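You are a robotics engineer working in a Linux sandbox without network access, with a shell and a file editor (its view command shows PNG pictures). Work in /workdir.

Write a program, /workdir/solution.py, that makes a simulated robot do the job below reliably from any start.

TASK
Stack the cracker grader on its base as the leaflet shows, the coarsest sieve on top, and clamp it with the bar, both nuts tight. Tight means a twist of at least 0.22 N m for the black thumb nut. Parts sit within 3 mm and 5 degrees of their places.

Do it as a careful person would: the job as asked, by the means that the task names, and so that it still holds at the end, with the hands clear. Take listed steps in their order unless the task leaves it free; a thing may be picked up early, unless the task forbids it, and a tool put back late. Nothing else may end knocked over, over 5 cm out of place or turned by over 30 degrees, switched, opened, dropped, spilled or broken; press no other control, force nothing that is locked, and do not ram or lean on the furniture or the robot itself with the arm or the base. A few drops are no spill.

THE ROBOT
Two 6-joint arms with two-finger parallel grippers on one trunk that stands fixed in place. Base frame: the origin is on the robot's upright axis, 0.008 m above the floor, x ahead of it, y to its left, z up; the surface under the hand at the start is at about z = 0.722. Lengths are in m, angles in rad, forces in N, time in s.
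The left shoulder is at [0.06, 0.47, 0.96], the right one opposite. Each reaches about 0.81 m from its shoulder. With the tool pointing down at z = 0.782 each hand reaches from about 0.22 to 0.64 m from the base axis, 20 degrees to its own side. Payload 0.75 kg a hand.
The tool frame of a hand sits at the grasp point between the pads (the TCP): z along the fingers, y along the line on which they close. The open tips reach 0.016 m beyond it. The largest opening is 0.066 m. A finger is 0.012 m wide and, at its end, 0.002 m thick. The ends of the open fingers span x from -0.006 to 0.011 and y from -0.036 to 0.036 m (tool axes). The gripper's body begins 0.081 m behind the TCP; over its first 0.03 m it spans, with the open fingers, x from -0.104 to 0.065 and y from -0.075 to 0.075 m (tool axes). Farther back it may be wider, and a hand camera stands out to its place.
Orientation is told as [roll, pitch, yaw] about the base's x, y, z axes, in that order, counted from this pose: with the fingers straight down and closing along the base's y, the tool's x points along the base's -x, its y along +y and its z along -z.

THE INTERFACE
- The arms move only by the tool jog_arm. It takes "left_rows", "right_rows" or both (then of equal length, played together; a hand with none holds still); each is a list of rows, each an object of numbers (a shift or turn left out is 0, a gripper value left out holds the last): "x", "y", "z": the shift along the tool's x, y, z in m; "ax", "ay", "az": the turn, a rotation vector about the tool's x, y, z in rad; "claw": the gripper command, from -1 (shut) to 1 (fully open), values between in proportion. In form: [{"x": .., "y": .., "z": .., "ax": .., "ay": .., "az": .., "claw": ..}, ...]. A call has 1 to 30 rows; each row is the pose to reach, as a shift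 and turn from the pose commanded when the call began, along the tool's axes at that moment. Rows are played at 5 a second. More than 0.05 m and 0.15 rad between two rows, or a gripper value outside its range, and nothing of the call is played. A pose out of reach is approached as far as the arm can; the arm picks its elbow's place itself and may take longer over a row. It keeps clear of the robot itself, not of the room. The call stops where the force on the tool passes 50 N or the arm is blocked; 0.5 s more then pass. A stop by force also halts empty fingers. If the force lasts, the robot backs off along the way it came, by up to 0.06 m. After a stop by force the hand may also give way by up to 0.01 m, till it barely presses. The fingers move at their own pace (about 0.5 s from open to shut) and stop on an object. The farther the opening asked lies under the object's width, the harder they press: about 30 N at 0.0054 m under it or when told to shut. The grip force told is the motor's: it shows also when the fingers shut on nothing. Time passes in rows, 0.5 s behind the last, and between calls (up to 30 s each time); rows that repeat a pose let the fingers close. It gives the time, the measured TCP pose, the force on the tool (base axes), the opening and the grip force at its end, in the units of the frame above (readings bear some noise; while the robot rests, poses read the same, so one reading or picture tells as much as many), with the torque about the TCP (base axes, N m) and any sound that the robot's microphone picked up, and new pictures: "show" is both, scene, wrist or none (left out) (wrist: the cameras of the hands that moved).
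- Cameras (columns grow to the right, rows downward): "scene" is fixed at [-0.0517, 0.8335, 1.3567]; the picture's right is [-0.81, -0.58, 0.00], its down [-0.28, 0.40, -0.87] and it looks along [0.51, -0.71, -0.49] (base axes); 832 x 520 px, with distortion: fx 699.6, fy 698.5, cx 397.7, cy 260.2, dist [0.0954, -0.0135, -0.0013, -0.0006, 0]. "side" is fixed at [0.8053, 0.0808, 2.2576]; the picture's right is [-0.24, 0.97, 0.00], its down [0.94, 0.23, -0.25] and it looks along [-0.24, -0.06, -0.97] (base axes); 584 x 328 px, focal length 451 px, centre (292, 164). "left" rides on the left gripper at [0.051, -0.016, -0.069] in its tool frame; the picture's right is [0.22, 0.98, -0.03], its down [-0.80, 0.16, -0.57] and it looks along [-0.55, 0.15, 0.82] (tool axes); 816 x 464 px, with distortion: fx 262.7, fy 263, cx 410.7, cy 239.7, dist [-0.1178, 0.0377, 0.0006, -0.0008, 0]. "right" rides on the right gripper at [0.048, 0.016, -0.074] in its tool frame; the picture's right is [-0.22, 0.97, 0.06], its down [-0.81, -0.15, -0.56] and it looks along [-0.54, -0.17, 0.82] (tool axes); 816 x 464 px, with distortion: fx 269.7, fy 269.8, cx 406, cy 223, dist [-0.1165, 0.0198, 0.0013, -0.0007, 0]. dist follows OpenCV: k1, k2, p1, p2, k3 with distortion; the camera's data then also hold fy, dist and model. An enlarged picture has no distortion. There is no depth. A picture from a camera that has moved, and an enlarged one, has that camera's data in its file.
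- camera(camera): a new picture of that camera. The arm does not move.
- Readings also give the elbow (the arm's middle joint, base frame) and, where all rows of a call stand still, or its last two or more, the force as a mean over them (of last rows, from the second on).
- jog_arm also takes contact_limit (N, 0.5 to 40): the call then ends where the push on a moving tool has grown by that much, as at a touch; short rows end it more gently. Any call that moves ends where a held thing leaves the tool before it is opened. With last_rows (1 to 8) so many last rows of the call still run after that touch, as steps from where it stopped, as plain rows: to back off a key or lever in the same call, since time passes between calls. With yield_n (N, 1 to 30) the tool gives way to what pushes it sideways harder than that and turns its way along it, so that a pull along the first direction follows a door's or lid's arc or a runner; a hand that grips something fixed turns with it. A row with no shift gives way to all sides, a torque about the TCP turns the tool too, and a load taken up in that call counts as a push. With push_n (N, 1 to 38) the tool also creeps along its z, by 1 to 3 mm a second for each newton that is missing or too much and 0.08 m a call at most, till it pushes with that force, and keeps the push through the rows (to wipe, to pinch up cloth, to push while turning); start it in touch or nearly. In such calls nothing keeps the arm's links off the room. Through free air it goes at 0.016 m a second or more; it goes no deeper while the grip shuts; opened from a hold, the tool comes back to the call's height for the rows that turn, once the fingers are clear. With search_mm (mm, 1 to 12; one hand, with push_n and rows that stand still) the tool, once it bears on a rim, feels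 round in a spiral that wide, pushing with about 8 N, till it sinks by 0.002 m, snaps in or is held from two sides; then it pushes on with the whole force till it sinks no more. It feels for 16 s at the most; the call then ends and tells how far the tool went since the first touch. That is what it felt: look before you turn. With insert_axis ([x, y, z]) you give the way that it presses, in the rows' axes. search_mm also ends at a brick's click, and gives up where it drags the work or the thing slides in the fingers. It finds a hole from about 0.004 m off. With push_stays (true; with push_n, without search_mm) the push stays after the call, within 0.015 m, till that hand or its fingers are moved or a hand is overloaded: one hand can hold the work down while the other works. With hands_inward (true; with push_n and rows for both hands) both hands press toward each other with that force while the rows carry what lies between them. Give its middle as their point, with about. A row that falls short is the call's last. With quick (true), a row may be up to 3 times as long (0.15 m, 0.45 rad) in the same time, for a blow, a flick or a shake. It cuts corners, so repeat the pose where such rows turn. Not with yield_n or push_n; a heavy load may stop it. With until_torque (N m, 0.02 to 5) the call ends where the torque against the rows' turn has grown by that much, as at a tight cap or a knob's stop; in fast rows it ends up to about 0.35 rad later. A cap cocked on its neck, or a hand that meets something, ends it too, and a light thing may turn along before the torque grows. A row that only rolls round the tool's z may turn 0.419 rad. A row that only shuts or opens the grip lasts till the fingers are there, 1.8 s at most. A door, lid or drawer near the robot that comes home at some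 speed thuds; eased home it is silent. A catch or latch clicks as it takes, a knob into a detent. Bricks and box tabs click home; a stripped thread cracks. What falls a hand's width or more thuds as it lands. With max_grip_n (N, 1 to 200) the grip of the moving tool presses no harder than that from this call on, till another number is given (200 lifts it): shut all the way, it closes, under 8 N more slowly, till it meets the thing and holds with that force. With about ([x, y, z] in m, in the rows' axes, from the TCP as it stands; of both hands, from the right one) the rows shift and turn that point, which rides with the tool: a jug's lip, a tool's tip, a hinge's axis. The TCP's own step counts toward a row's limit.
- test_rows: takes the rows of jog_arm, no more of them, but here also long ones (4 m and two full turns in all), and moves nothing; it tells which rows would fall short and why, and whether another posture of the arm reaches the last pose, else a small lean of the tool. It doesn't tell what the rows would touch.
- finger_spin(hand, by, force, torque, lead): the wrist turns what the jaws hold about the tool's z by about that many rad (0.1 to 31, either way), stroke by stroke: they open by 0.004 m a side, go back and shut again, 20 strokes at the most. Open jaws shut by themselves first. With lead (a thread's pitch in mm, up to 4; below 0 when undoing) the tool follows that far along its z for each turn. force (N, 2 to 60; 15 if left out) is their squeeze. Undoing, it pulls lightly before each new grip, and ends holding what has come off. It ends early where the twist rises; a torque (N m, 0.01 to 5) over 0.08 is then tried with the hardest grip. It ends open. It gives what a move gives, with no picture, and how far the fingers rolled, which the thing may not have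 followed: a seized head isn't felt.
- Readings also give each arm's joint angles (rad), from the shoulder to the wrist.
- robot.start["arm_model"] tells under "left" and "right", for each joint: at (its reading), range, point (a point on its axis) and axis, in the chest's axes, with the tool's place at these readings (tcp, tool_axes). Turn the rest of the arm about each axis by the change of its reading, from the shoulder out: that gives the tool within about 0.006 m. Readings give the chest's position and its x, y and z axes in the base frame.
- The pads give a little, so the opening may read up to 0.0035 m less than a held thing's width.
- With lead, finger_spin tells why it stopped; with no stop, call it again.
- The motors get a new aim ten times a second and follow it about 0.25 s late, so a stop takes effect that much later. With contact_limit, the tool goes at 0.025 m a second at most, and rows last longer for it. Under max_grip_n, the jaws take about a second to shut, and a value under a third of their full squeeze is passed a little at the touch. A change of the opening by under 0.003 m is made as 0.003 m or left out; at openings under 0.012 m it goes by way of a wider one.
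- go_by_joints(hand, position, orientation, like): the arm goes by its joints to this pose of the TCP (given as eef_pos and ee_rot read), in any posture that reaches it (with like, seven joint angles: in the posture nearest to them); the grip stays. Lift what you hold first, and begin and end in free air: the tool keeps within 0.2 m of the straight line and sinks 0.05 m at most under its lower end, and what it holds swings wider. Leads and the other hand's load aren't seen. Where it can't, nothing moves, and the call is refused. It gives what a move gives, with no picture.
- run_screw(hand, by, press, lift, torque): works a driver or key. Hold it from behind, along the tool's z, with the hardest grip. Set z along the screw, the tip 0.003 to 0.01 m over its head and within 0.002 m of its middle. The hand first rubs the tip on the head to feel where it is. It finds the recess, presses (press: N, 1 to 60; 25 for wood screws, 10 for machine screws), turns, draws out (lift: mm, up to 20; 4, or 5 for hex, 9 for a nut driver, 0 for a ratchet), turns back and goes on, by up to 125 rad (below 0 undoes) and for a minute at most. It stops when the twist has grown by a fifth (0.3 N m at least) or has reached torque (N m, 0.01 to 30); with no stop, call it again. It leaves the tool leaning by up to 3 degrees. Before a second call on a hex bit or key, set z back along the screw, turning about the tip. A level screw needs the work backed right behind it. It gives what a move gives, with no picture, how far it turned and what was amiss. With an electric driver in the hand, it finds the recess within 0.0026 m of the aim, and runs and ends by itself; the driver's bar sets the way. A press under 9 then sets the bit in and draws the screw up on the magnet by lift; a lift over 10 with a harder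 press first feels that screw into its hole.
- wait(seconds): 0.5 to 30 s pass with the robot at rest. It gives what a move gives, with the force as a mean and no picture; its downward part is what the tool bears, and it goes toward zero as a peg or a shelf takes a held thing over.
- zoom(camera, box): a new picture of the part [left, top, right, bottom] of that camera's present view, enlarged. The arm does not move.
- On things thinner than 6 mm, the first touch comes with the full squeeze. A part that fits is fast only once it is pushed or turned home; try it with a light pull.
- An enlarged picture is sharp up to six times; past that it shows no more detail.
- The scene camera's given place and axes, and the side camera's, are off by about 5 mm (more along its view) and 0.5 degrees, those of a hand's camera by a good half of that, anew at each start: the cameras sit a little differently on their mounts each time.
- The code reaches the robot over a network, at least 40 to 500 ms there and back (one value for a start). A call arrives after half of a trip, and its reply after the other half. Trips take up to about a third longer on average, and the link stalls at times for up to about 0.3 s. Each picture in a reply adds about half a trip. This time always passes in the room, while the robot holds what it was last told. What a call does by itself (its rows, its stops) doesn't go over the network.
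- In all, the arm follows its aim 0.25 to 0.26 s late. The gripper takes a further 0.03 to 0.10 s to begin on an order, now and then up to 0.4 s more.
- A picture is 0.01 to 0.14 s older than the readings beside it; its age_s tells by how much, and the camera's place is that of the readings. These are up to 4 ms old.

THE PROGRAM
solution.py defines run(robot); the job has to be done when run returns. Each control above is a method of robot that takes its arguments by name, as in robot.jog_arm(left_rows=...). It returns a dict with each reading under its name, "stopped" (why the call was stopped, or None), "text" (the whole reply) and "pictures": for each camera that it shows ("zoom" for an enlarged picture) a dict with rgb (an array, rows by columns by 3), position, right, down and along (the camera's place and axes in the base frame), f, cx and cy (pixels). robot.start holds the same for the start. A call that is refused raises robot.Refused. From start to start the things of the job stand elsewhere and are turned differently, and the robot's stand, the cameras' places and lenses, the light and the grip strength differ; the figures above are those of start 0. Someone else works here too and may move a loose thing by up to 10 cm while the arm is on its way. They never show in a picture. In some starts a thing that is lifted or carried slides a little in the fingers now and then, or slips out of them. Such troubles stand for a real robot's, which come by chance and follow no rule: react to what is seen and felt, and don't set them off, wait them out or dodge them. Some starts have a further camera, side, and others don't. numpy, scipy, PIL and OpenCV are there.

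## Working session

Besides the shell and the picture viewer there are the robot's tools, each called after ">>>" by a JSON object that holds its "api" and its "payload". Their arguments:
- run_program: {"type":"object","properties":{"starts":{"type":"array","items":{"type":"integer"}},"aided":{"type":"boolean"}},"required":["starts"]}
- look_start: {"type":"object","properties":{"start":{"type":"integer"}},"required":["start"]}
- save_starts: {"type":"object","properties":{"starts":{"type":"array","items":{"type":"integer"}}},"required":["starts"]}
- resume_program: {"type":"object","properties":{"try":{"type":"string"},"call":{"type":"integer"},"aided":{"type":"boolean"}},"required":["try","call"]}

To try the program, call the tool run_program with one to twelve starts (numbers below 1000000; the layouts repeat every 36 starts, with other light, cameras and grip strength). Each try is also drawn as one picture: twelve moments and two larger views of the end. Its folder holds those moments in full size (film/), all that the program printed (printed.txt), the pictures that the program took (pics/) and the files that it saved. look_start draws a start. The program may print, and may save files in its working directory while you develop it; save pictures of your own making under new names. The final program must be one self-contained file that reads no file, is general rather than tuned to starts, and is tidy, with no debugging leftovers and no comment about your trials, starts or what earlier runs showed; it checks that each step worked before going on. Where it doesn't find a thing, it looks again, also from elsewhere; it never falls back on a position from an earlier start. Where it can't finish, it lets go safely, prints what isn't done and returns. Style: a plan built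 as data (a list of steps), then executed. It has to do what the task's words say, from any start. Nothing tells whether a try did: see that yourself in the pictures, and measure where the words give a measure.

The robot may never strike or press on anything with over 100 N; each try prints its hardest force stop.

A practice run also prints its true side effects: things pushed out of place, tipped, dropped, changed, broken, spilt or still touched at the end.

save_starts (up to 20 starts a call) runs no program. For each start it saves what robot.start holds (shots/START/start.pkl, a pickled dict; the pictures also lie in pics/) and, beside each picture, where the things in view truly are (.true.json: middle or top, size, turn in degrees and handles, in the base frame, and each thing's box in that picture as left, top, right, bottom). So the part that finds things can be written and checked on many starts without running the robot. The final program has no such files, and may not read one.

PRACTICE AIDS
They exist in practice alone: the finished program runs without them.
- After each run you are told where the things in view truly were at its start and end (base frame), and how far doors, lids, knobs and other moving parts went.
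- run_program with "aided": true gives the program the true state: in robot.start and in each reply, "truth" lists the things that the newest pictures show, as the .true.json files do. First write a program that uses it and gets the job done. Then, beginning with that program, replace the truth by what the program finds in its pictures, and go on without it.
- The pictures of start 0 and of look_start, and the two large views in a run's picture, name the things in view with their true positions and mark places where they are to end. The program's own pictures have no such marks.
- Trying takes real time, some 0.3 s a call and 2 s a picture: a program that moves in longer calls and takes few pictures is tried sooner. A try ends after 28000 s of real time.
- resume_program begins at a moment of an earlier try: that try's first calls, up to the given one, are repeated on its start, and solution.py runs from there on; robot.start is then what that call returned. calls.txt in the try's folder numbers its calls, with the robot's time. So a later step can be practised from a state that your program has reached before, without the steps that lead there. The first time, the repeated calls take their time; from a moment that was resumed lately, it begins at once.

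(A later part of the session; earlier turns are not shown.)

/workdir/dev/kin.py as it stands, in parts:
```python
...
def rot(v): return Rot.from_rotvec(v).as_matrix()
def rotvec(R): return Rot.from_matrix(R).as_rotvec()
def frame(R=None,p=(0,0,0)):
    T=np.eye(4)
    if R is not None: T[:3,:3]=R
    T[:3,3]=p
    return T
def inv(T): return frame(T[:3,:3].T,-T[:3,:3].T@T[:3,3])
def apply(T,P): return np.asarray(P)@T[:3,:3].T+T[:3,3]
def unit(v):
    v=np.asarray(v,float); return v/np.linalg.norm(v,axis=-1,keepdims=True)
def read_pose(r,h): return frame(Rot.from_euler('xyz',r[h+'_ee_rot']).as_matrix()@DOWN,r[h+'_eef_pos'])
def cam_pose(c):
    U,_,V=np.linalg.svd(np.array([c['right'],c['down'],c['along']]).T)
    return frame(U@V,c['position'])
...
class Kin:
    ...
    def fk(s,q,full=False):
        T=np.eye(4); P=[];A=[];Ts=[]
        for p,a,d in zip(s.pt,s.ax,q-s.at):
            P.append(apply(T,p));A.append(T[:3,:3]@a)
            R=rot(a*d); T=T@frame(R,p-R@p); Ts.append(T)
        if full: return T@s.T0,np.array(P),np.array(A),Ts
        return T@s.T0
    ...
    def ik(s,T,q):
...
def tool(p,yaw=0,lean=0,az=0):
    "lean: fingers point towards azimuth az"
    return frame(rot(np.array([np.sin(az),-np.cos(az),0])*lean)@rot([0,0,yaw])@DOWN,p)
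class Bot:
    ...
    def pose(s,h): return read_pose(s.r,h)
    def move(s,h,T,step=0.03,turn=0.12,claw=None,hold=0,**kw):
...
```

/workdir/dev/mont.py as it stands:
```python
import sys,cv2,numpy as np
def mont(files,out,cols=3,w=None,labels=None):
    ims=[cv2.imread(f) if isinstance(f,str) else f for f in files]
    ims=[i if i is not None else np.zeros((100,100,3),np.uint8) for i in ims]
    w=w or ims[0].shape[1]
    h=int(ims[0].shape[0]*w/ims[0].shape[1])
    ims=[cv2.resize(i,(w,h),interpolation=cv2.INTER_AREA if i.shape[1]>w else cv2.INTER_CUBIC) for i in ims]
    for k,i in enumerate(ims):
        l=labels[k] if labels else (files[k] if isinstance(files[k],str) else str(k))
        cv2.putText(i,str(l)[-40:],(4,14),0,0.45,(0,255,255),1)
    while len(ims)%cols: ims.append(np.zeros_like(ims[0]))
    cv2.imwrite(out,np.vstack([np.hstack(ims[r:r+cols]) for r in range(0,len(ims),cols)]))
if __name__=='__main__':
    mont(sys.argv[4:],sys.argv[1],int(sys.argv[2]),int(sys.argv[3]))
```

View /workdir/dev/m1.png

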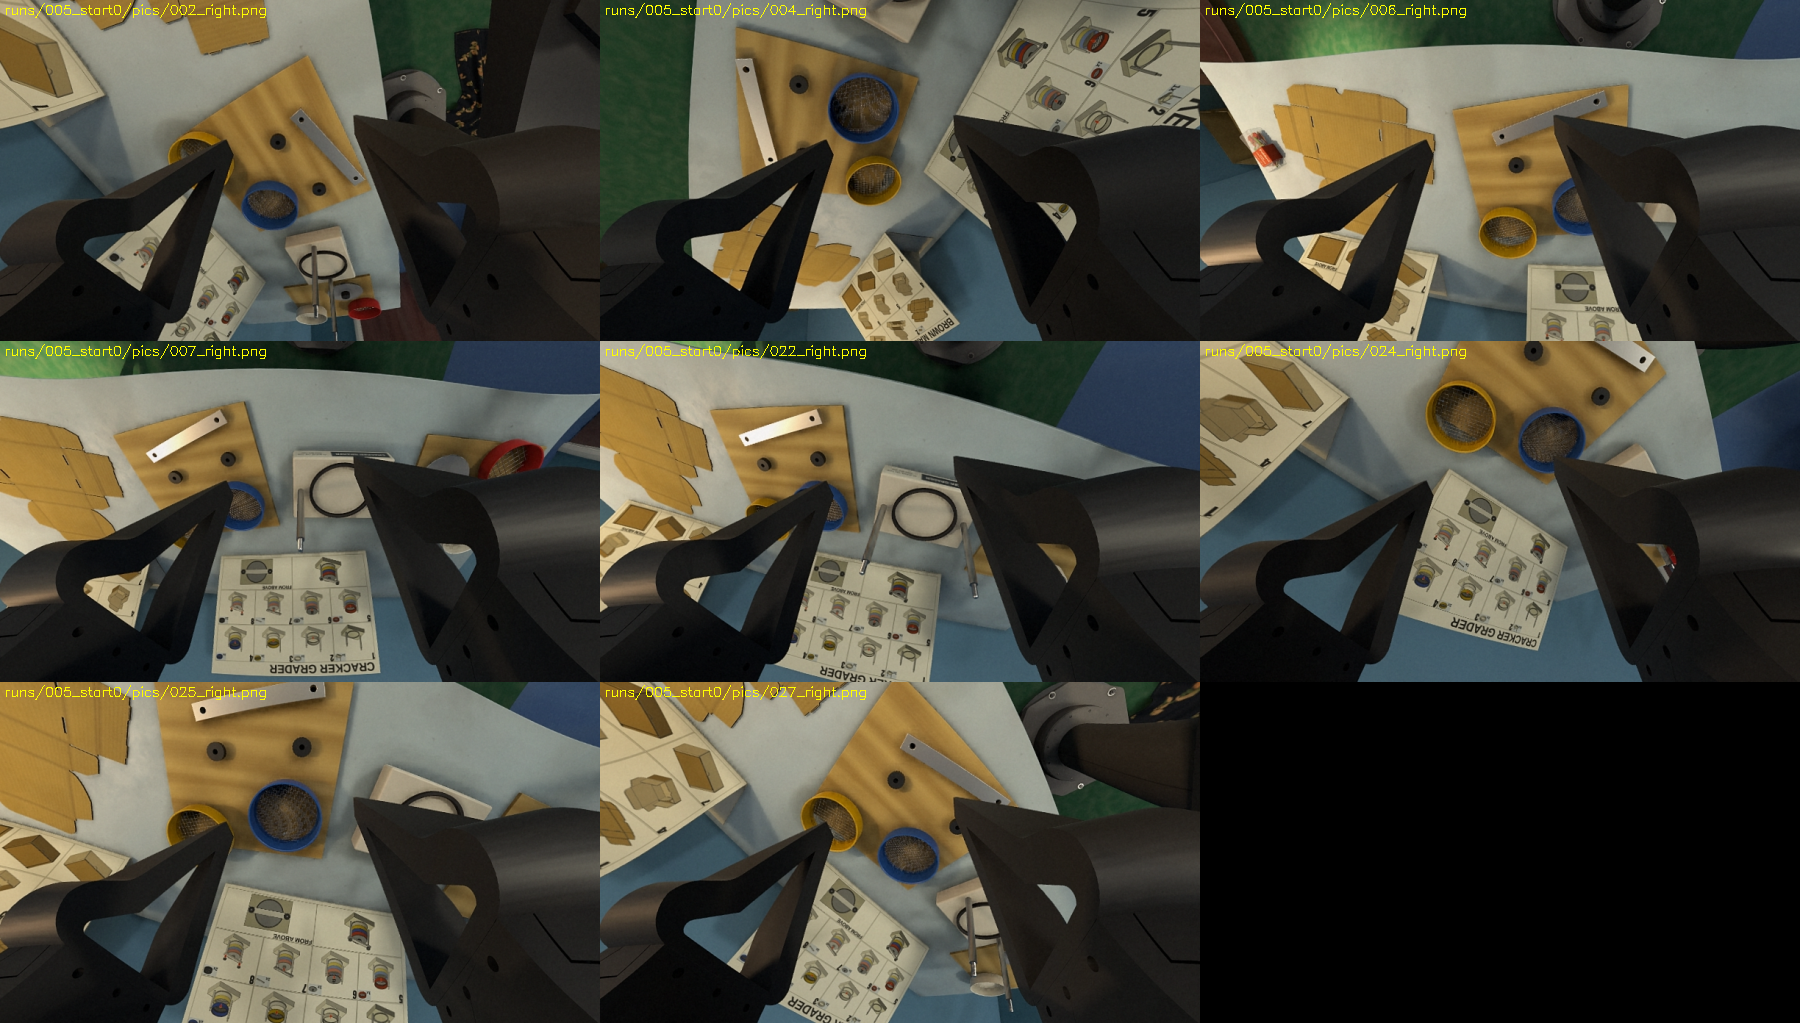

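```bash
cd /workdir; cat > dev/t3.py <<'E'
import pickle,sys; sys.path.insert(0,'dev')
from kin import *
st,data=pickle.load(open(f'runs/005_start0/data.pkl','rb'))
print([(r[h+'_grip_width'],r[h+'_gripper_force']) for h,T,r in data])
print(data[22][2]['text'])
print(data[22][2]['pictures'].keys())
E
python3 dev/t3.py; ls runs/005_start0/pics/*.png | wc -l; head -30 runs/005_start0/calls.txt | tr '\n' ';'; df -h /workdir
```

```text
[(0.066, 0.0), (0.066, 0.1), (0.066, 0.1), (0.066, 0.1), (0.066, 0.0), (0.066, 0.0), (0.066, 0.1), (0.066, 0.0), (0.066, 0.1), (0.066, 0.1), (0.066, 0.0), (0.066, 0.0), (0.066, 0.1), (0.066, 0.0), (0.066, 0.0), (0.066, 0.1), (0.066, 0.0), (0.066, 0.1), (0.066, 0.2), (0.066, 0.0), (0.0, 22.8), (0.0, 23.2), (0.0, 23.1), (0.0, 23.5), (0.0, 22.9), (0.0, 23.2), (0.066, 0.2), (0.066, 0.1), (0.066, 0.0), (0.066, 0.1), (0.066, 0.0), (0.066, 0.1), (0.066, 0.1), (0.066, 0.0), (0.066, 0.0), (0.066, 0.0), (0.066, 0.0), (0.066, 0.1), (0.066, 0.1), (0.066, 0.1), (0.066, 0.0), (0.066, 0.0), (0.066, 0.1), (0.066, 0.1), (0.066, 0.1), (0.066, 0.1), (0.0, 21.9), (0.0, 21.3), (0.0, 21.2), (0.0, 21.4), (0.0, 21.3), (0.0, 21.6)]
time: 82.8
left_eef_pos: [0.3517, 0.3996, 1.0458]
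left_ee_rot: [-0.012, 0.016, 0.002]
left_force: [12.8, -3.4, 5.1]
left_mean force: [11.92, -3.7, 4.43]
left_torque: [0.09, 0.14, 0.04]
left_grip_width: 0.066
left_gripper_force: 0.1
left_joint angles: [0.227, -0.185, 0.0, 1.824, 0.016, 1.517, 0.227]
left_elbow: [0.0632, 0.469, 1.266]
right_eef_pos: [0.3356, -0.0652, 1.0123]
right_ee_rot: [0.178, -0.283, 0.613]
right_force: [-7.5, -11.1, -3.5]
right_mean force: [-7.34, -10.61, -2.51]
right_torque: [-0.21, 0.04, 0.05]
right_grip_width: 0.0
right_gripper_force: 23.1
right_joint angles: [0.941, 0.237, 0.0, 1.457, 0.087, 1.127, 0.278]
right_elbow: [0.1361, -0.3661, 1.2379]
right joints allow a turn about the tool's z of: [2.793, -3.316]
chest position: [-0.0001, -0.0, 0.9602]
chest axes: [[1.0, 0.0, 0.0], [0.0, 1.0, 0.0], [0.0, 0.0, 1.0]]
dict_keys(['right'])
56
1 3.0 s jog_arm;2 6.8 s jog_arm;3 12.1 s jog_arm;4 15.4 s jog_arm;5 18.5 s jog_arm;6 21.2 s jog_arm;7 25.6 s jog_arm;8 29.4 s jog_arm;9 31.5 s jog_arm;10 35.0 s jog_arm;11 40.7 s jog_arm;12 45.2 s jog_arm;13 48.9 s jog_arm;14 51.2 s jog_arm;15 54.9 s jog_arm;16 58.7 s jog_arm;17 61.2 s jog_arm;18 63.7 s jog_arm;19 66.6 s jog_arm;20 71.3 s jog_arm;21 74.0 s jog_arm;22 77.0 s jog_arm;23 79.5 s jog_arm;24 82.8 s jog_arm;25 86.3 s jog_arm;26 89.8 s jog_arm;27 93.6 s jog_arm;28 96.9 s jog_arm;29 97.7 s jog_arm;30 100.4 s jog_arm;Filesystem      Size  Used Avail Use% Mounted on
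/dev/vda        252G  1.9G   80G   3% /
```

```bash
cd /workdir; ls runs/005_start0/pics/*.png | xargs -n1 basename | tr '\n' ' '; cat > dev/t3.py <<'E'
import pickle,sys; sys.path.insert(0,'dev')
from kin import *
from mont import mont
st,data=pickle.load(open(f'runs/005_start0/data.pkl','rb'))
mont([np.ascontiguousarray(data[i][2]['pictures'][data[i][0]]['rgb'][...,::-1]) for i in (21,24,47,50)],'dev/m1.png',2,700)
E
python3 dev/t3.py
```

```text
000_left.png 000_right.png 000_scene.png 000_side.png 002_right.png 004_right.png 006_right.png 007_right.png 009_right.png 010_right.png 012_right.png 013_right.png 015_right.png 016_right.png 018_right.png 019_right.png 021_right.png 022_right.png 024_right.png 025_right.png 027_right.png 028_right.png 030_right.png 031_right.png 033_right.png 034_right.png 036_right.png 037_right.png 039_right.png 040_right.png 044_left.png 046_left.png 047_left.png 049_left.png 050_left.png 052_left.png 053_left.png 054_left.png 056_left.png 057_left.png 059_left.png 060_left.png 062_left.png 063_left.png 065_left.png 066_left.png 067_left.png 069_left.png 070_left.png 071_left.png 072_left.png 074_left.png 075_left.png 076_left.png 078_left.png 079_left.png 
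```

View /workdir/dev/m1.png

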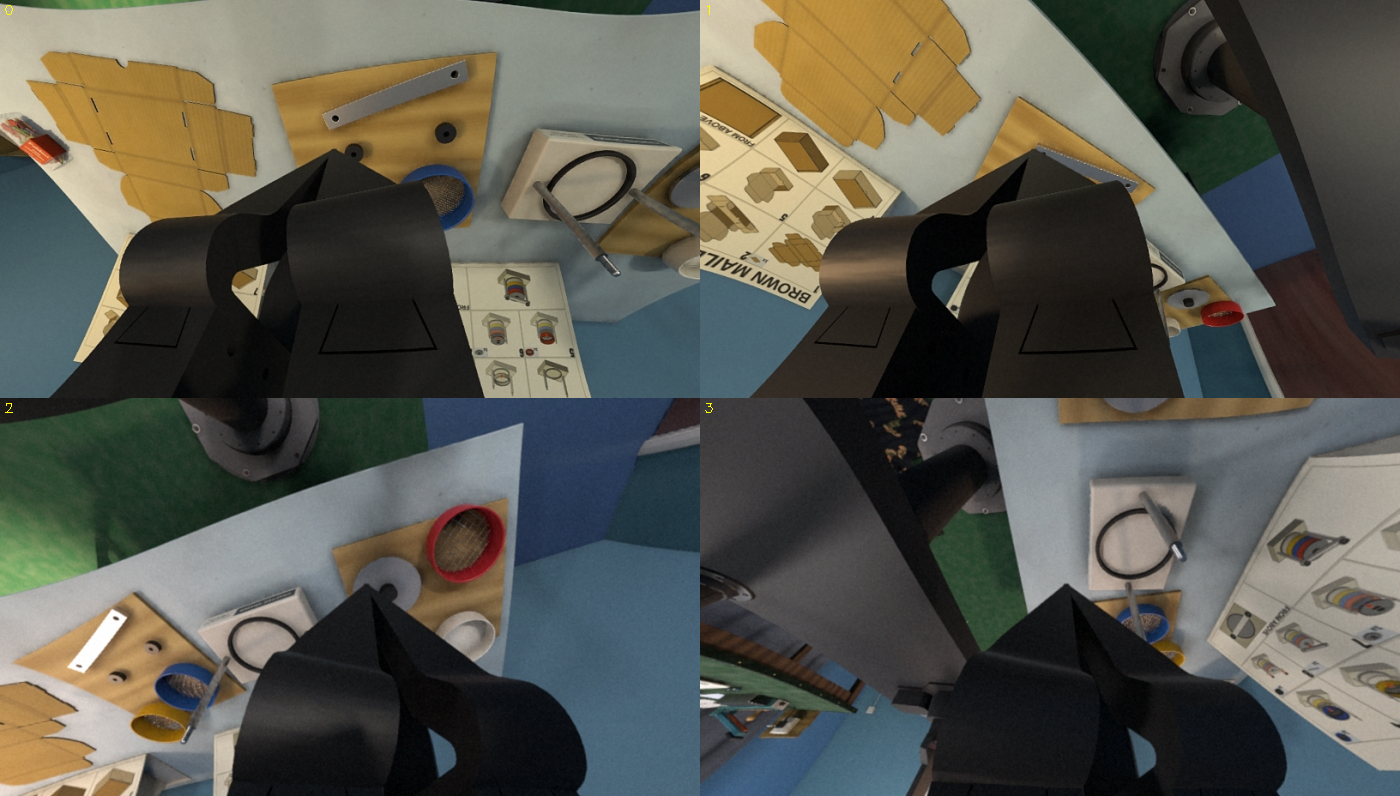

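```bash
cd /workdir; cat > dev/ba.py <<'E'
import pickle,sys; sys.path.insert(0,'dev')
from kin import *
import cv2
from scipy.optimize import least_squares
from scipy.sparse import lil_matrix
np.set_printoptions(precision=2,suppress=True,linewidth=200)
run=sys.argv[1]
st,data=pickle.load(open(f'runs/{run}/data.pkl','rb'))
sift=cv2.SIFT_create(3000,contrastThreshold=0.02)
V=[]
for h in('right','left'):
  for op in (True,False):
    g=[r for hh,T,r in data if hh==h and (r[h+'_grip_width']>0.03)==op]
    ims=np.array([r['pictures'][h]['rgb'].max(2) for r in g])
    mask=cv2.erode((np.percentile(ims,75,axis=0)>75).astype(np.uint8),np.ones((9,9)))
    for r in g:
        c=r['pictures'][h]
        kp,de=sift.detectAndCompute(cv2.cvtColor(c['rgb'],cv2.COLOR_RGB2GRAY),mask)
        K=np.array([[c['f'],0,c['cx']],[0,c['fy'],c['cy']],[0,0,1]])
        uv=cv2.undistortPointsIter(np.array([k.pt for k in kp])[:,None]+0.25,K,np.array(c['dist']),None,None,(3,50,1e-9))[:,0]
        de=np.sqrt(de/de.sum(1,keepdims=True))
        V.append(dict(h=h,r=r,uv=uv,de=de,C=cam_pose(c),K=K))
def tri(Cs,uvs):
    A=np.zeros((3,3));b=np.zeros(3)
    for C,u in zip(Cs,uvs):
        d=unit(C[:3,:3]@np.r_[u,1]);M=np.eye(3)-np.outer(d,d);A+=M;b+=M@C[:3,3]
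    return np.linalg.solve(A+1e-9*np.eye(3),b)
M=[]
for i in range(len(V)):
    for j in range(i):
        S=V[i]['de']@V[j]['de'].T; o=np.argsort(-S,1)[:,:2]; a=np.arange(len(S))
        d=np.sqrt(np.maximum(2-2*S[a[:,None],o],1e-9)); ok=(d[:,0]<0.8*d[:,1])&(S.argmax(0)[o[:,0]]==a)
        if ok.sum()<14: continue
        a,b=a[ok],o[ok,0]
        E,m=cv2.findEssentialMat(V[i]['uv'][a],V[j]['uv'][b],np.eye(3),cv2.RANSAC,0.999,1.0/265)
        if m is None or m.sum()<14: continue
        m=m[:,0]>0
        M.append((i,j,a[m],b[m]))
par={}
def find(x):
    while par.setdefault(x,x)!=x: par[x]=par[par[x]]; x=par[x]
    return x
for i,j,a,b in M:
    for x,y in zip(a,b): par[find((i,x))]=find((j,y))
tr={}
for x in list(par): tr.setdefault(find(x),[]).append(x)
tr=[t for t in tr.values() if len(t)>=3 and len({i for i,_ in t})==len(t)]
X=np.array([tri([V[i]['C'] for i,_ in t],[V[i]['uv'][k] for i,k in t]) for t in tr])
ok=(X[:,2]>0.6)&(X[:,2]<1.05)&(X[:,0]>0.2)&(X[:,0]<1.1)&np.array([min(np.linalg.norm(x-V[i]['C'][:3,3]) for i,_ in t)>0.15 for x,t in zip(X,tr)])
tr=[t for t,o in zip(tr,ok) if o];X=X[ok]
ci=np.array([i for t in tr for i,_ in t]);pi=np.array([n for n,t in enumerate(tr) for _ in t]);uv=np.array([V[i]['uv'][k] for t in tr for i,k in t])
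print(len(M),len(tr),np.bincount(ci))
C0=np.array([v['C'] for v in V]);n=len(V)
x=np.zeros((n,6))
def hat(v):
    z=0*v[:,0]; return np.array([[z,-v[:,2],v[:,1]],[v[:,2],z,-v[:,0]],[-v[:,1],v[:,0],z]]).transpose(2,0,1)
import scipy.sparse as sp, scipy.sparse.linalg as spl
for it in range(40):
    R=rot(x[:,3:])@C0[:,:3,:3];p=C0[:,:3,3]+x[:,:3]
    d=X[pi]-p[ci];Rt=R[ci].transpose(0,2,1);c=np.einsum('nij,nj->ni',Rt,d)
    res=(c[:,:2]/c[:,2:]-uv)*265
    Jp=np.zeros((len(c),2,3));Jp[:,0,0]=Jp[:,1,1]=1/c[:,2];Jp[:,:,2]=-c[:,:2]/c[:,2:]**2;Jp=Jp@Rt*265
    Jf=np.concatenate([-Jp,Jp@hat(d),Jp],2)
    s=max(0.6,10*0.7**it);w=1/np.sqrt(1+(res**2).sum(1)/s**2)/0.4
    cols=np.c_[ci[:,None]*6+np.arange(6),n*6+pi[:,None]*3+np.arange(3)]
    A=sp.csr_matrix(((Jf*w[:,None,None]).ravel(),(np.repeat(np.arange(2*len(c)),9),np.repeat(cols[:,None],2,1).ravel())),shape=(2*len(c),6*n+3*len(X)))
    pw=np.r_[np.tile([1/.005]*3+[1/.06]*3,n),np.zeros(3*len(X))]**2
    H=A.T@A+sp.diags(pw+100.);g=A.T@(res*w[:,None]).ravel()+pw*np.r_[x.ravel(),0*X.ravel()]
    dx=-spl.spsolve(H.tocsc(),g);x+=dx[:6*n].reshape(n,6);X+=dx[6*n:].reshape(-1,3)
e=np.linalg.norm(res,axis=1);print('med res',np.median(e))
out=[]
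for i,v in enumerate(V):
    C=frame(rot(x[i,3:])@C0[i,:3,:3],C0[i,:3,3]+x[i,:3]);P=read_pose(v['r'],v['h']);T=C@inv(C0[i])@P
    ni=(e[ci==i]<1).sum()
    if ni>25 and i%2: print(v['h'][0],ni,np.array(v['r'][v['h']+'_joint angles'])[J],'dTCP',np.round((T-P)[:3,3]*1000,1),'rot w',np.degrees(x[i,3:]),'rot tool',np.degrees(P[:3,:3].T@x[i,3:]),'cam in tool',(inv(P)@C0[i])[:3,3]*1000)
    out.append((v['h'],ni,v['r'],C))
pickle.dump((st,out,X),open(f'dev/ba_{run}.pkl','wb'))
E
python3 dev/ba.py 005_start0
```

```text
515 1138 [102 147 111 190 125 157  20 119  26 182 111 133 174 184 153 153 222  98 170 168 134 119  51 142 107 127  72 193  65 129  53  75  68  45  58  47   6 160  90  40 113 203  10 165 188 172   0 116  16
  31 106 175]
med res 0.3601667698653836
r 105 [0.58 0.55 0.97 0.04 1.32 1.4 ] dTCP [ 3.5 -1.1  0.2] rot w [-3.13 -2.25  0.18] rot tool [ 0.43 -3.6  -1.33] cam in tool [ 46.09  17.2  -73.59]
r 153 [0.89 0.43 1.09 0.07 1.57 0.63] dTCP [ 2.4 -2.  -3.1] rot w [-2.39 -3.48  0.17] rot tool [ 3.19 -2.73 -0.41] cam in tool [ 46.01  17.27 -73.76]
r 111 [ 0.42 -0.08  1.83 -0.07  1.53 -0.81] dTCP [ 3.8 -6.   1.1] rot w [-3.4  -2.41  1.05] rot tool [ 3.5   2.46 -0.44] cam in tool [ 46.06  17.13 -73.67]
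r 87 [ 1.07  0.75  0.61 -0.17  1.46 -0.62] dTCP [-2.7 -3.3  2.4] rot w [-1.01 -3.09 -0.33] rot tool [ 2.93  1.31 -0.62] cam in tool [ 46.38  17.31 -73.39]
r 141 [ 0.24  0.23  1.44 -0.18  1.22  0.88] dTCP [ 6.1 -0.4  4.1] rot w [-3.77 -1.55  0.7 ] rot tool [ 1.91 -3.32 -1.55] cam in tool [ 46.18  17.07 -73.32]
r 95 [ 0.43  0.53  0.91 -0.07  1.59  0.49] dTCP [ 3.5 -0.8  1.8] rot w [-3.41 -2.18 -0.05] rot tool [ 3.22 -2.42 -0.37] cam in tool [ 46.09  16.89 -73.63]
r 141 [ 1.    0.54  1.01 -0.01  1.64  0.56] dTCP [ 2.2 -1.4 -1.9] rot w [-1.98 -3.76  0.28] rot tool [ 3.38 -2.58 -0.1 ] cam in tool [ 45.95  17.09 -73.4 ]
r 123 [0.52 0.65 0.89 0.09 1.7  0.  ] dTCP [ 1.7 -1.  -1. ] rot w [-3.42 -2.56  0.22] rot tool [ 4.25 -0.51  0.13] cam in tool [ 46.13  16.96 -73.49]
r 62 [ 0.83  0.27  1.46  0.01  1.41 -1.03] dTCP [ 2.2 -5.3  0.1] rot w [-2.07 -3.08  0.94] rot tool [ 2.36  2.84 -1.  ] cam in tool [ 45.95  17.37 -73.47]
r 137 [ 0.12 -0.31  2.04 -0.04  1.22  0.46] dTCP [ 6.4 -4.4  3.7] rot w [-3.93 -0.97  0.88] rot tool [ 3.16 -2.15 -1.59] cam in tool [ 45.97  17.12 -73.63]
r 95 [0.39 0.06 1.79 0.01 1.29 0.15] dTCP [ 5.3 -3.7  0.3] rot w [-3.49 -2.08  1.36] rot tool [ 3.87 -1.21 -1.4 ] cam in tool [ 46.19  17.27 -73.59]
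r 102 [ 0.38  0.31  1.34 -0.17  1.22  0.73] dTCP [ 4.1 -0.4  3.3] rot w [-3.39 -2.07  0.71] rot tool [ 2.18 -2.96 -1.65] cam in tool [ 45.86  17.08 -73.46]
r 97 [ 1.09  0.59  0.85 -0.13  1.81 -0.18] dTCP [-0.7 -3.4 -2.7] rot w [-1.33 -4.16 -0.01] rot tool [ 4.33 -0.02  0.55] cam in tool [ 45.88  17.04 -73.49]
l 140 [ 1.06  0.48  1.13 -0.05  1.48  0.14] dTCP [-2.2  0.4 -1.4] rot w [ 0.9   3.09 -4.24] rot tool [2.12 2.39 4.25] cam in tool [ 51.71 -15.55 -68.74]
l 92 [ 0.91  0.32  1.41 -0.03  1.49  0.32] dTCP [-4.  -2.4 -1. ] rot w [-0.15  3.56 -4.02] rot tool [1.86 2.65 4.28] cam in tool [ 51.82 -15.75 -68.81]
l 49 [ 0.82  0.3   1.41 -0.03  1.5   1.17] dTCP [-3.1 -3.8 -1.1] rot w [-0.66  3.45 -4.16] rot tool [-0.54  3.18  4.39] cam in tool [ 51.76 -16.13 -68.81]
l 28 [ 0.37  0.65  0.87  0.07  1.57 -1.18] dTCP [-7.  -1.3  1.6] rot w [-1.44  2.42 -4.84] rot tool [ 2.84 -1.48  4.59] cam in tool [ 51.82 -15.89 -68.8 ]
l 26 [ 0.3   0.48  1.17  0.2   1.66 -1.51] dTCP [-6.1 -1.9  2.6] rot w [-3.17  1.79 -4.63] rot tool [ 1.89 -2.67  4.9 ] cam in tool [ 51.91 -15.69 -68.86]
l 128 [0.65 0.15 1.58 0.   1.4  0.  ] dTCP [-6.6 -4.8 -2.3] rot w [-0.8   2.99 -4.11] rot tool [2.51 1.91 4.06] cam in tool [ 51.79 -16.04 -69.03]
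l 26 [ 0.93  0.56  1.06  0.45  1.32 -1.31] dTCP [-1.4  1.6  1.2] rot w [-1.37  0.44 -4.6 ] rot tool [ 1.77 -1.59  4.19] cam in tool [ 51.63 -15.63 -68.9 ]
l 148 [ 0.93  0.41  1.17 -0.    1.47  0.07] dTCP [-3.2 -0.5 -1.4] rot w [ 0.4   2.86 -4.47] rot tool [2.28 2.18 4.28] cam in tool [ 51.87 -15.95 -69.19]
l 128 [0.72 0.1  1.65 0.09 1.32 0.3 ] dTCP [-4.6 -5.5 -0.8] rot w [-0.83  2.59 -4.26] rot tool [1.87 2.51 3.97] cam in tool [ 52.11 -15.96 -68.89]
l 113 [ 0.79  0.41  1.17  0.15  1.68 -0.27] dTCP [-4.9 -0.9  2.1] rot w [-1.52  3.02 -4.8 ] rot tool [3.02 1.   4.93] cam in tool [ 51.77 -15.43 -69.02]
l 64 [ 0.79  0.21  1.51 -0.06  1.49  0.38] dTCP [-5.8 -4.2 -1.1] rot w [-0.36  3.58 -3.9 ] rot tool [1.64 2.81 4.19] cam in tool [ 51.85 -15.97 -68.9 ]
l 132 [0.86 0.34 1.26 0.35 1.37 0.5 ] dTCP [-1.4 -2.9  2.2] rot w [-1.23  1.31 -4.99] rot tool [1.47 2.68 4.34] cam in tool [ 51.57 -15.62 -68.95]
```

```bash
cd /workdir; python3 dev/ba.py 005_start9 | head -4; cat > dev/fitk.py <<'E'
import pickle,sys; sys.path.insert(0,'dev')
from kin import *
from scipy.optimize import least_squares
np.set_printoptions(precision=2,suppress=True,linewidth=200)
def grav(k,q):
    T,P,A,Ts=k.fk(q,True)
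    ms=[(0.8,1,(P[1]*.35+P[2]*.65)),(0.45,2,P[2]*.5+P[3]*.5),(0.45,3,P[3]*.5+P[4]*.5),(0.9,5,apply(T,[-0.01,0,-0.11]))]
    tau=np.zeros(6)
    for m,j,c in ms:
        for i in range(j+1): tau[i]+=A[i]@np.cross(c-P[i],[0,0,-9.81*m])
    return tau
for run in('005_start0','005_start9'):
  st,out,X=pickle.load(open(f'dev/ba_{run}.pkl','rb'))
  K={h:Kin(st,h) for h in('left','right')}
  D=[]
  for h,ni,r,C in out:
    if ni<60: continue
    P=read_pose(r,h); q=K[h].ik(P,np.array(r[h+'_joint angles'])[J])[0]
    D.append((h,q,inv(P)@cam_pose(r['pictures'][h]),C,grav(K[h],q)))
  for name,use in(('off',[1,0,0]),('off+cam',[1,1,0]),('off+cam+grav',[1,1,1])):
    def f(x):
        G=frame(rot(x[3:6]),x[:3]);o=[]
        for h,q,E,C,g in D:
            y=x[7:].reshape(2,3,6)[int(h=='left')]*np.array(use)[:,None]
            M=K[h].fk(q+y[0]+y[2]*g)@E@frame(rot(y[1,3:]),y[1,:3])
            c0=np.array([.45,0,.9])
            pc=apply(G,(C[:3,3]-c0)*(1+x[6]))+c0
            o.append(np.r_[(M[:3,3]-pc)*1000,np.degrees(rotvec(M[:3,:3]@(G@C)[:3,:3].T))*5])
        return np.r_[np.ravel(o),(x[7:].reshape(2,3,6)/np.array([[.05]*6,[.003]*3+[.005]*3,[.02]*6])).ravel()*.5]
    s=least_squares(f,np.zeros(43)); e=s.fun[:-36].reshape(-1,6)
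    print(run,name,len(D),'rms mm',e[:,:3].std(0),'deg',e[:,3:].std(0)/5,'G',s.x[:3]*1000,np.degrees(s.x[3:6]),s.x[6])
    for y in s.x[7:].reshape(2,3,6): print('    off',np.degrees(y[0]),'cam',y[1,:3]*1000,np.degrees(y[1,3:]),'compl deg/Nm',np.degrees(y[2]))
E
python3 dev/fitk.py
```

```text
452 1216 [102 210  88 264 110 129  22  84  35 172 110 171 275 227 197 167 219  65 230 200 135 128  59  80  74 136 133 138  47 169  71  83 106  45  39  35   0 208  91  35 112 206  17 187 202 121   0  92  13
  64  94  67]
med res 0.3119667518426158
r 181 [0.57 0.54 0.98 0.04 1.32 1.4 ] dTCP [ 1.5  7.4 -0.6] rot w [-1.06 -0.66 -1.36] rot tool [ 0.24 -1.58  0.92] cam in tool [ 47.25  11.14 -69.11]
005_start0 off 35 rms mm [1.71 1.47 0.94] deg [0.19 0.13 0.07] G [-3.98  7.53  1.79] [0.31 0.31 0.23] 0.004150394779116976
    off [ 1.94  0.12 -0.29 -3.72 -0.18  1.41] cam [ 0.  0. -0.] [ 0. -0. -0.] compl deg/Nm [ 0. -0. -0.  0.  0.  0.]
    off [-0.73 -0.26 -0.17  2.44  2.92 -4.88] cam [0. 0. 0.] [0. 0. 0.] compl deg/Nm [0. 0. 0. 0. 0. 0.]
005_start0 off+cam 35 rms mm [0.53 0.46 0.99] deg [0.09 0.1  0.04] G [-4.96  9.74  1.99] [0.29 0.18 0.39] 0.005816653530693347
    off [ 1.88  0.1  -0.47 -3.62  0.03  1.13] cam [ 3.17 -0.61  0.04] [-0.24 -0.15 -0.1 ] compl deg/Nm [ 0.  0.  0. -0. -0. -0.]
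    off [-1.11 -0.6   0.4   2.32  2.65 -5.08] cam [-3.07 -1.93 -1.76] [-0.04 -0.08  0.04] compl deg/Nm [0. 0. 0. 0. 0. 0.]
005_start0 off+cam+grav 35 rms mm [0.53 0.45 0.96] deg [0.08 0.09 0.04] G [-4.96 10.1   1.66] [0.32 0.17 0.42] 0.006149255719879428
    off [ 1.89  0.23  1.18 -3.61 -0.09  1.11] cam [ 3.14 -0.72  0.1 ] [-0.26 -0.15 -0.1 ] compl deg/Nm [-0.   -0.01 -0.39  0.22  0.6  -0.51]
    off [-1.12 -0.91  2.31  2.28  2.58 -5.05] cam [-3.07 -1.96 -1.69] [-0.02 -0.09  0.03] compl deg/Nm [-0.    0.03 -0.42  0.02  0.4  -0.57]
005_start9 off 31 rms mm [1.64 2.86 1.28] deg [0.14 0.14 0.08] G [-0.89 -2.94  2.77] [-0.04 -0.13  0.02] -0.010777530875859165
    off [ 0.8  -0.21  0.21 -1.92  0.16  2.18] cam [-0. -0. -0.] [-0. -0. -0.] compl deg/Nm [ 0. -0.  0. -0. -0. -0.]
    off [ 0.19  0.64 -1.18  0.47  0.21  3.1 ] cam [0. 0. 0.] [0. 0. 0.] compl deg/Nm [0. 0. 0. 0. 0. 0.]
005_start9 off+cam 31 rms mm [0.53 0.52 0.78] deg [0.05 0.1  0.05] G [-1.88 -4.8  -2.97] [-0.17  0.02 -0.09] -0.004299704744810657
    off [ 0.34  0.34  0.14 -2.1  -0.26  1.85] cam [-0.34 -5.21 -4.35] [0.19 0.09 0.12] compl deg/Nm [ 0.  0.  0. -0. -0.  0.]
    off [ 0.08  0.5  -0.5   0.45 -0.35  2.82] cam [-2.21 -2.13  1.26] [ 0.22 -0.15 -0.13] compl deg/Nm [0. 0. 0. 0. 0. 0.]
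005_start9 off+cam+grav 31 rms mm [0.53 0.51 0.75] deg [0.05 0.1  0.05] G [-1.72 -5.05 -3.49] [-0.19  0.04 -0.11] -0.004383458125926205
    off [ 0.31  0.33 -0.62 -2.11 -0.26  1.85] cam [-0.32 -5.34 -4.14] [0.19 0.09 0.12] compl deg/Nm [ 0.    0.    0.19  0.03 -0.12 -0.08]
    off [ 0.06  0.7   0.41  0.46 -0.39  2.79] cam [-2.2  -2.32  1.46] [ 0.21 -0.17 -0.14] compl deg/Nm [ 0.   -0.01 -0.23  0.09  0.58 -0.1 ]
```

```bash
cd /workdir; cat > solution.py <<'E'
import sys,pickle,time; sys.path.insert(0,'/workdir/dev')
from kin import *
def run(robot):
    b=Bot(robot); data=[]; h='right'; k=b.kin[h]
    b.move('left',tool([0.35,0.4,1.05]))
    for T in (tool([0.48,-0.08,0.98],0.7,0.4,0.75),tool([0.40,-0.35,0.82],0,0,0)):
        b.move(h,T); q0=k.ik(T,b.q(h))[0]; seq=[]
        for i in range(3):
            b.r=robot.wait(seconds=2); seq.append((q0,k.ik(b.pose(h),b.q(h))[0],b.r[h+'_force'],b.r[h+'_torque']))
        t=time.time()
        for a in list(range(1,9))+list(range(7,-9,-1))+list(range(-7,9)):
            q=q0+a*np.array([1,1,-1,1,1,1])*np.array([.002,.004,.003,.003,.003,.003])
            b.move(h,k.fk(q)); seq.append((q,k.ik(b.pose(h),b.q(h))[0],b.r[h+'_force'],b.r[h+'_torque']))
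        print(time.time()-t)
        data.append(seq)
    pickle.dump(data,open('data.pkl','wb'))
    pics=[]
    b.move('left',tool([0.30,0.2,1.0],0,0,0))
    b.move('left',tool([0.45,0.45,1.0],0,0,0))
    for yaw,cl in((0,1),(0.62,1),(0.62-1.57,1),(0.62-1.57,-1)):
        b.move(h,tool([0.42,-0.1,1.0],yaw),claw=cl,hold=4)
        c=robot.start['pictures']['scene']; u=apply(inv(cam_pose(c)),[0.42,-0.1,1.09]); u=u[:2]/u[2]*c['f']+[c['cx'],c['cy']]
        t=time.time()
        pics.append((b.r,robot.zoom(camera='scene',box=[int(u[0]-80),max(0,int(u[1]-70)),int(u[0]+80),int(u[1]+70)])['pictures']['zoom']))
        print(time.time()-t)
    pickle.dump(pics,open('pics.pkl','wb'))
E
```

```text
(no output)
```

>>> {"api": "run_program", "payload": {"starts": [0], "aided": true}}

```text
start 0: the program ran to its end; ended at 108 s after 99 calls; force stops 0; side effects: none; picture: runs/006_start0/film.png
truly, at the start (base frame, m): grader base middle [0.515, 0.011, 0.819], turned -88.0 degrees; crumb pan middle [0.645, 0.369, 0.746], turned 26.0 degrees; medium sieve middle [0.663, -0.345, 0.746], turned -64.0 degrees; fine sieve middle [0.576, -0.206, 0.746], turned 24.0 degrees; coarse sieve middle [0.446, 0.375, 0.746], turned -43.0 degrees; grader lid middle [0.492, 0.241, 0.742], turned 132.0 degrees; clamp bar middle [0.423, -0.293, 0.735], turned 115.0 degrees; black thumb nut middle [0.466, -0.213, 0.735], turned 38.0 degrees; black thumb nut middle [0.509, -0.338, 0.735], turned -80.0 degrees; grader parts board middle [0.531, -0.286, 0.725], turned -79.0 degrees
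truly, at the end (base frame, m): grader base middle [0.515, 0.011, 0.819], turned -88.0 degrees; crumb pan middle [0.645, 0.369, 0.746], turned 26.0 degrees; medium sieve middle [0.663, -0.345, 0.746], turned -64.0 degrees; fine sieve middle [0.576, -0.206, 0.746], turned 24.0 degrees; coarse sieve middle [0.446, 0.375, 0.746], turned -43.0 degrees; grader lid middle [0.492, 0.241, 0.742], turned 132.0 degrees; clamp bar middle [0.423, -0.293, 0.735], turned 115.0 degrees; black thumb nut middle [0.466, -0.213, 0.735], turned 38.0 degrees; black thumb nut middle [0.509, -0.338, 0.735], turned -80.0 degrees; grader parts board middle [0.544, 0.318, 0.725], turned -90.0 degrees; grader parts board middle [0.531, -0.286, 0.725], turned -79.0 degrees
truly, parts that move: brown mailer left inner wall turns from 90 (shut) to 0 (open) degrees: 0 at the start, 0 to 0 on the way, 0 at the end; brown mailer left front ear turns from 90 (shut) to 0 (open) degrees: -0 at the start, -0 to -0 on the way, -0 at the end; brown mailer left wall top turns from 90 (shut) to 0 (open) degrees: 0 at the start, 0 to 0 on the way, 0 at the end; brown mailer left outer wall turns from 90 (shut) to 0 (open) degrees: 0 at the start, 0 to 0 on the way, 0 at the end; brown mailer left back ear turns from 90 (shut) to 0 (open) degrees: 0 at the start, 0 to 0 on the way, 0 at the end; brown mailer front wall turns from 90 (shut) to 0 (open) degrees: 0 at the start, 0 to 0 on the way, 0 at the end
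19.15125060081482
19.753639936447144
0.9083511829376221
0.8930330276489258
0.7075350284576416
0.8537580966949463
```

```bash
cd /workdir; python3 -c "import matplotlib" ; cat > dev/plot.py <<'E'
import cv2,numpy as np
def plot(series,w=420,h=300,title='',eq=False,line=True):
    im=np.full((h,w,3),255,np.uint8); X=np.concatenate([s[0] for s in series]);Y=np.concatenate([s[1] for s in series])
    x0,x1,y0,y1=np.nanmin(X),np.nanmax(X),np.nanmin(Y),np.nanmax(Y)
    if x1==x0:x1+=1
    if y1==y0:y1+=1
    f=lambda x,y:np.c_[40+(np.asarray(x)-x0)/(x1-x0)*(w-50),h-20-(np.asarray(y)-y0)/(y1-y0)*(h-45)].astype(np.int32)
    for lo,hi,ax in((x0,x1,0),(y0,y1,1)):
        st=10**np.floor(np.log10((hi-lo)/3)); st*= 1 if (hi-lo)/st<8 else 2 if (hi-lo)/st<16 else 5
        for v in np.arange(np.ceil(lo/st),hi/st)*st:
            a,b=(f([v,v],[y0,y1]) if ax==0 else f([x0,x1],[v,v]))
            cv2.line(im,tuple(map(int,a)),tuple(map(int,b)),(220,220,220)); cv2.putText(im,f'{v:g}',(int(a[0])-8,h-5) if ax==0 else (2,int(a[1])+4),0,.35,(0,0,0))
    for s,c in zip(series,[(200,0,0),(0,140,0),(0,0,220),(0,160,200),(200,0,200),(0,0,0)]*9):
        p=f(*s)
        if line: cv2.polylines(im,[p],False,c,1,cv2.LINE_AA)
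        for u in p: cv2.circle(im,tuple(map(int,u)),2,c,-1)
    cv2.putText(im,title,(40,14),0,.45,(0,0,0)); return im
def grid(ims,out,cols=3):
    ims=list(ims)
    while len(ims)%cols: ims.append(ims[0]*0)
    cv2.imwrite(out,np.vstack([np.hstack(ims[i:i+cols]) for i in range(0,len(ims),cols)]))
E
cat > dev/t3.py <<'E'
import pickle,sys; sys.path.insert(0,'dev')
from kin import *
from plot import *
d=pickle.load(open('runs/006_start0/data.pkl','rb'))
ims=[]
for j in range(6):
    ims.append(plot([([1000*(s[0][j]-seq[0][0][j]) for s in seq],[1000*(s[1][j]-seq[0][0][j]) for s in seq]) for seq in d],title=f'joint {j}: read vs cmd mrad'))
grid(ims,'dev/m1.png')
ims=[]
for r,c in pickle.load(open('runs/006_start0/pics.pkl','rb')):
    ims.append(np.ascontiguousarray(c['rgb'][:,150:700,::-1]))
grid(ims,'dev/m2.png',2)
E
python3 dev/t3.py
```

```text
Traceback (most recent call last):
  File "<string>", line 1, in <module>
    import matplotlib
ModuleNotFoundError: No module named 'matplotlib'
```

View /workdir/dev/m1.png

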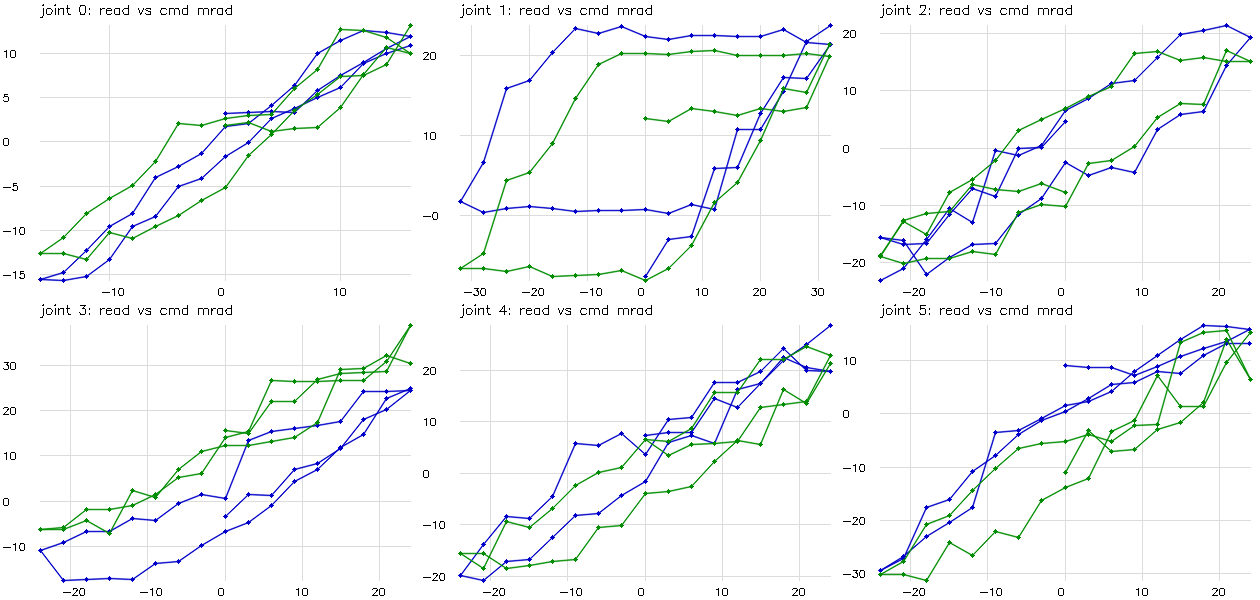

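View /workdir/dev/m2.png

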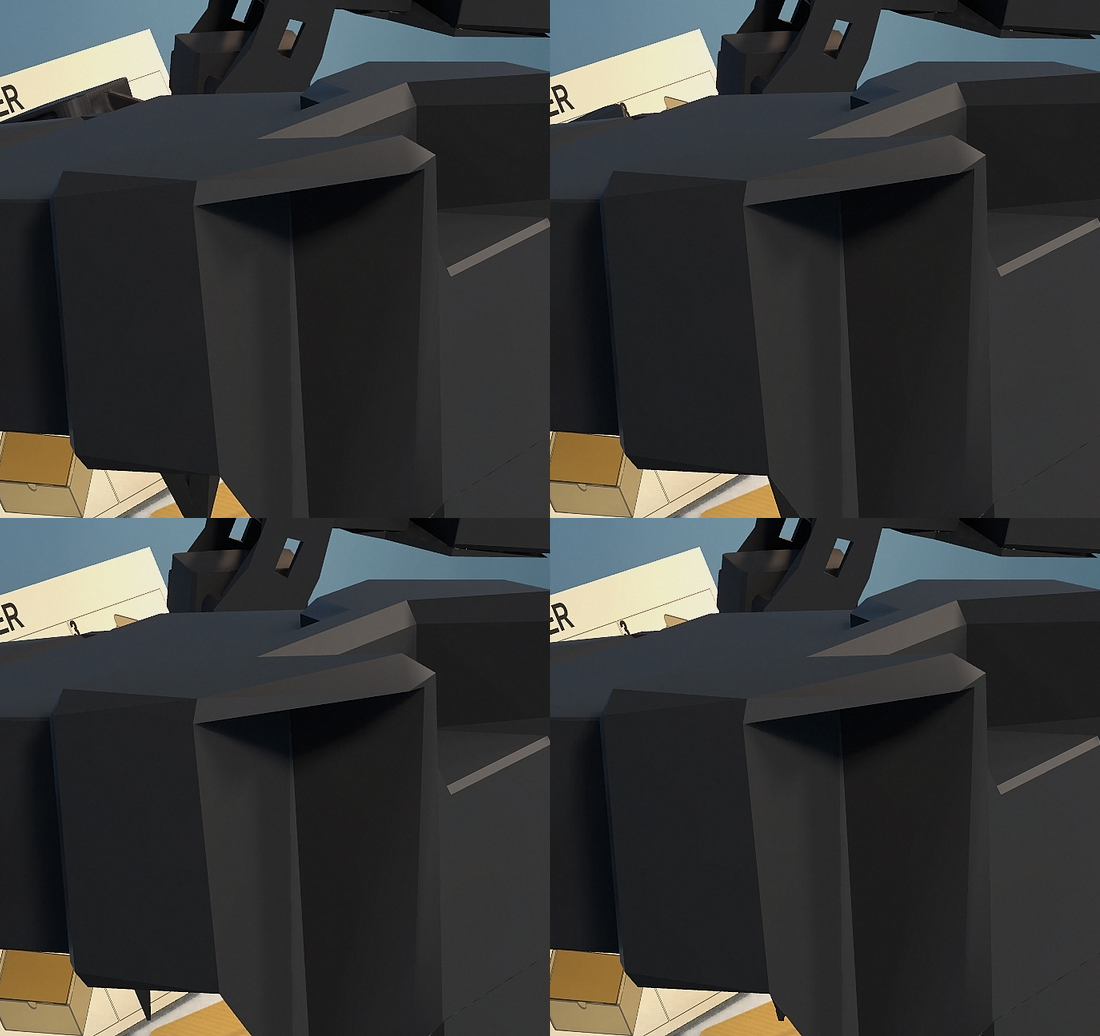

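```bash
cd /workdir; cat > solution.py <<'E'
import sys,pickle,time; sys.path.insert(0,'/workdir/dev')
from kin import *
def run(robot):
    b=Bot(robot); data=[]; h='right'; k=b.kin[h]
    b.move('left',tool([0.30,0.65,1.05]))
    T=tool([0.46,-0.10,0.99],0.7,0.4,0.75)
    b.move(h,T)
    for ax in (np.array([.7,.7,0]),np.array([-.7,.7,0]),np.array([0,0,0]),np.array([0,0,2.])):
        seq=[]
        for a in (list(range(1,9))+list(range(7,-9,-1))+list(range(-7,1)) if ax.any() else [0]*8):
            b.move(h,frame(None,ax*a*0.001)@T); seq.append((b.cmd[h],b.r))
        data.append(seq)
    pickle.dump((robot.start,data),open('data.pkl','wb'))
    pics=[]
    b.move(h,tool([0.40,-0.35,1.0],0))
    h='left'
    c=robot.start['pictures']['scene']; p=np.array([0.42,0.25,0.95]); d=p-c['position']; az=np.arctan2(d[1],d[0])
    for yaw,cl in((az+1.57,1),(az+.8,1),(az,1),(az,-1),(az+3.14,-1),(az+3.14,1)):
        b.move(h,tool(p,yaw),claw=cl,hold=4)
        u=apply(inv(cam_pose(c)),p+[0,0,.1]); u=u[:2]/u[2]*c['f']+[c['cx'],c['cy']]
        pics.append((b.r,robot.zoom(camera='scene',box=[int(u[0]-80),max(0,int(u[1]-90)),int(u[0]+80),int(u[1]+90)])['pictures']['zoom']))
    pickle.dump(pics,open('pics.pkl','wb'))
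E
```

```text
(no output)
```

>>> {"api": "run_program", "payload": {"starts": [7]}}

```text
start 7: the program ran to its end; ended at 127 s after 120 calls; force stops 0; side effects: none; picture: runs/007_start7/film.png
truly, at the start (base frame, m): grader base middle [0.511, -0.02, 0.823], turned 90.0 degrees; crumb pan middle [0.59, -0.382, 0.749], turned -140.0 degrees; fine sieve middle [0.409, 0.212, 0.749], turned -50.0 degrees; medium sieve middle [0.647, 0.34, 0.749], turned -134.0 degrees; coarse sieve middle [0.441, 0.368, 0.749], turned -22.0 degrees; grader lid middle [0.529, -0.222, 0.744], turned 58.0 degrees; clamp bar middle [0.379, -0.275, 0.737], turned 90.0 degrees; black thumb nut middle [0.347, -0.095, 0.73], turned 9.0 degrees; black thumb nut middle [0.455, -0.337, 0.738], turned -117.0 degrees; grader parts board middle [0.486, -0.294, 0.728], turned -90.0 degrees
truly, at the end (base frame, m): grader base middle [0.511, -0.02, 0.823], turned 90.0 degrees; crumb pan middle [0.59, -0.382, 0.749], turned -140.0 degrees; fine sieve middle [0.409, 0.212, 0.749], turned -50.0 degrees; medium sieve middle [0.647, 0.34, 0.749], turned -134.0 degrees; coarse sieve middle [0.441, 0.368, 0.749], turned -22.0 degrees; grader lid middle [0.529, -0.222, 0.744], turned 58.0 degrees; clamp bar middle [0.379, -0.275, 0.737], turned 90.0 degrees; black thumb nut middle [0.347, -0.095, 0.73], turned 9.0 degrees; black thumb nut middle [0.455, -0.337, 0.738], turned -117.0 degrees; grader parts board middle [0.511, 0.28, 0.728], turned -95.0 degrees; grader parts board middle [0.486, -0.294, 0.728], turned -90.0 degrees; brown mailer left inner wall middle [0.436, -0.597, 0.725], turned to 0.0 degrees (shut 90.0, open 0.0); brown mailer left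 wall top middle [0.425, -0.625, 0.725], turned to 0.0 degrees (shut 90.0, open 0.0); brown mailer left front ear middle [0.332, -0.623, 0.725], turned to -0.0 degrees (shut 90.0, open 0.0); brown mailer left outer wall middle [0.414, -0.652, 0.725], turned to 0.0 degrees (shut 90.0, open 0.0); brown mailer left back ear middle [0.493, -0.687, 0.725], turned to 0.0 degrees (shut 90.0, open 0.0)
truly, parts that move: brown mailer left inner wall turns from 90 (shut) to 0 (open) degrees: 0 at the start, 0 to 0 on the way, 0 at the end; brown mailer left wall top turns from 90 (shut) to 0 (open) degrees: 0 at the start, 0 to 0 on the way, 0 at the end; brown mailer left front ear turns from 90 (shut) to 0 (open) degrees: -0 at the start, -0 to -0 on the way, -0 at the end; brown mailer left outer wall turns from 90 (shut) to 0 (open) degrees: 0 at the start, 0 to 0 on the way, 0 at the end; brown mailer left back ear turns from 90 (shut) to 0 (open) degrees: 0 at the start, 0 to 0 on the way, 0 at the end
```

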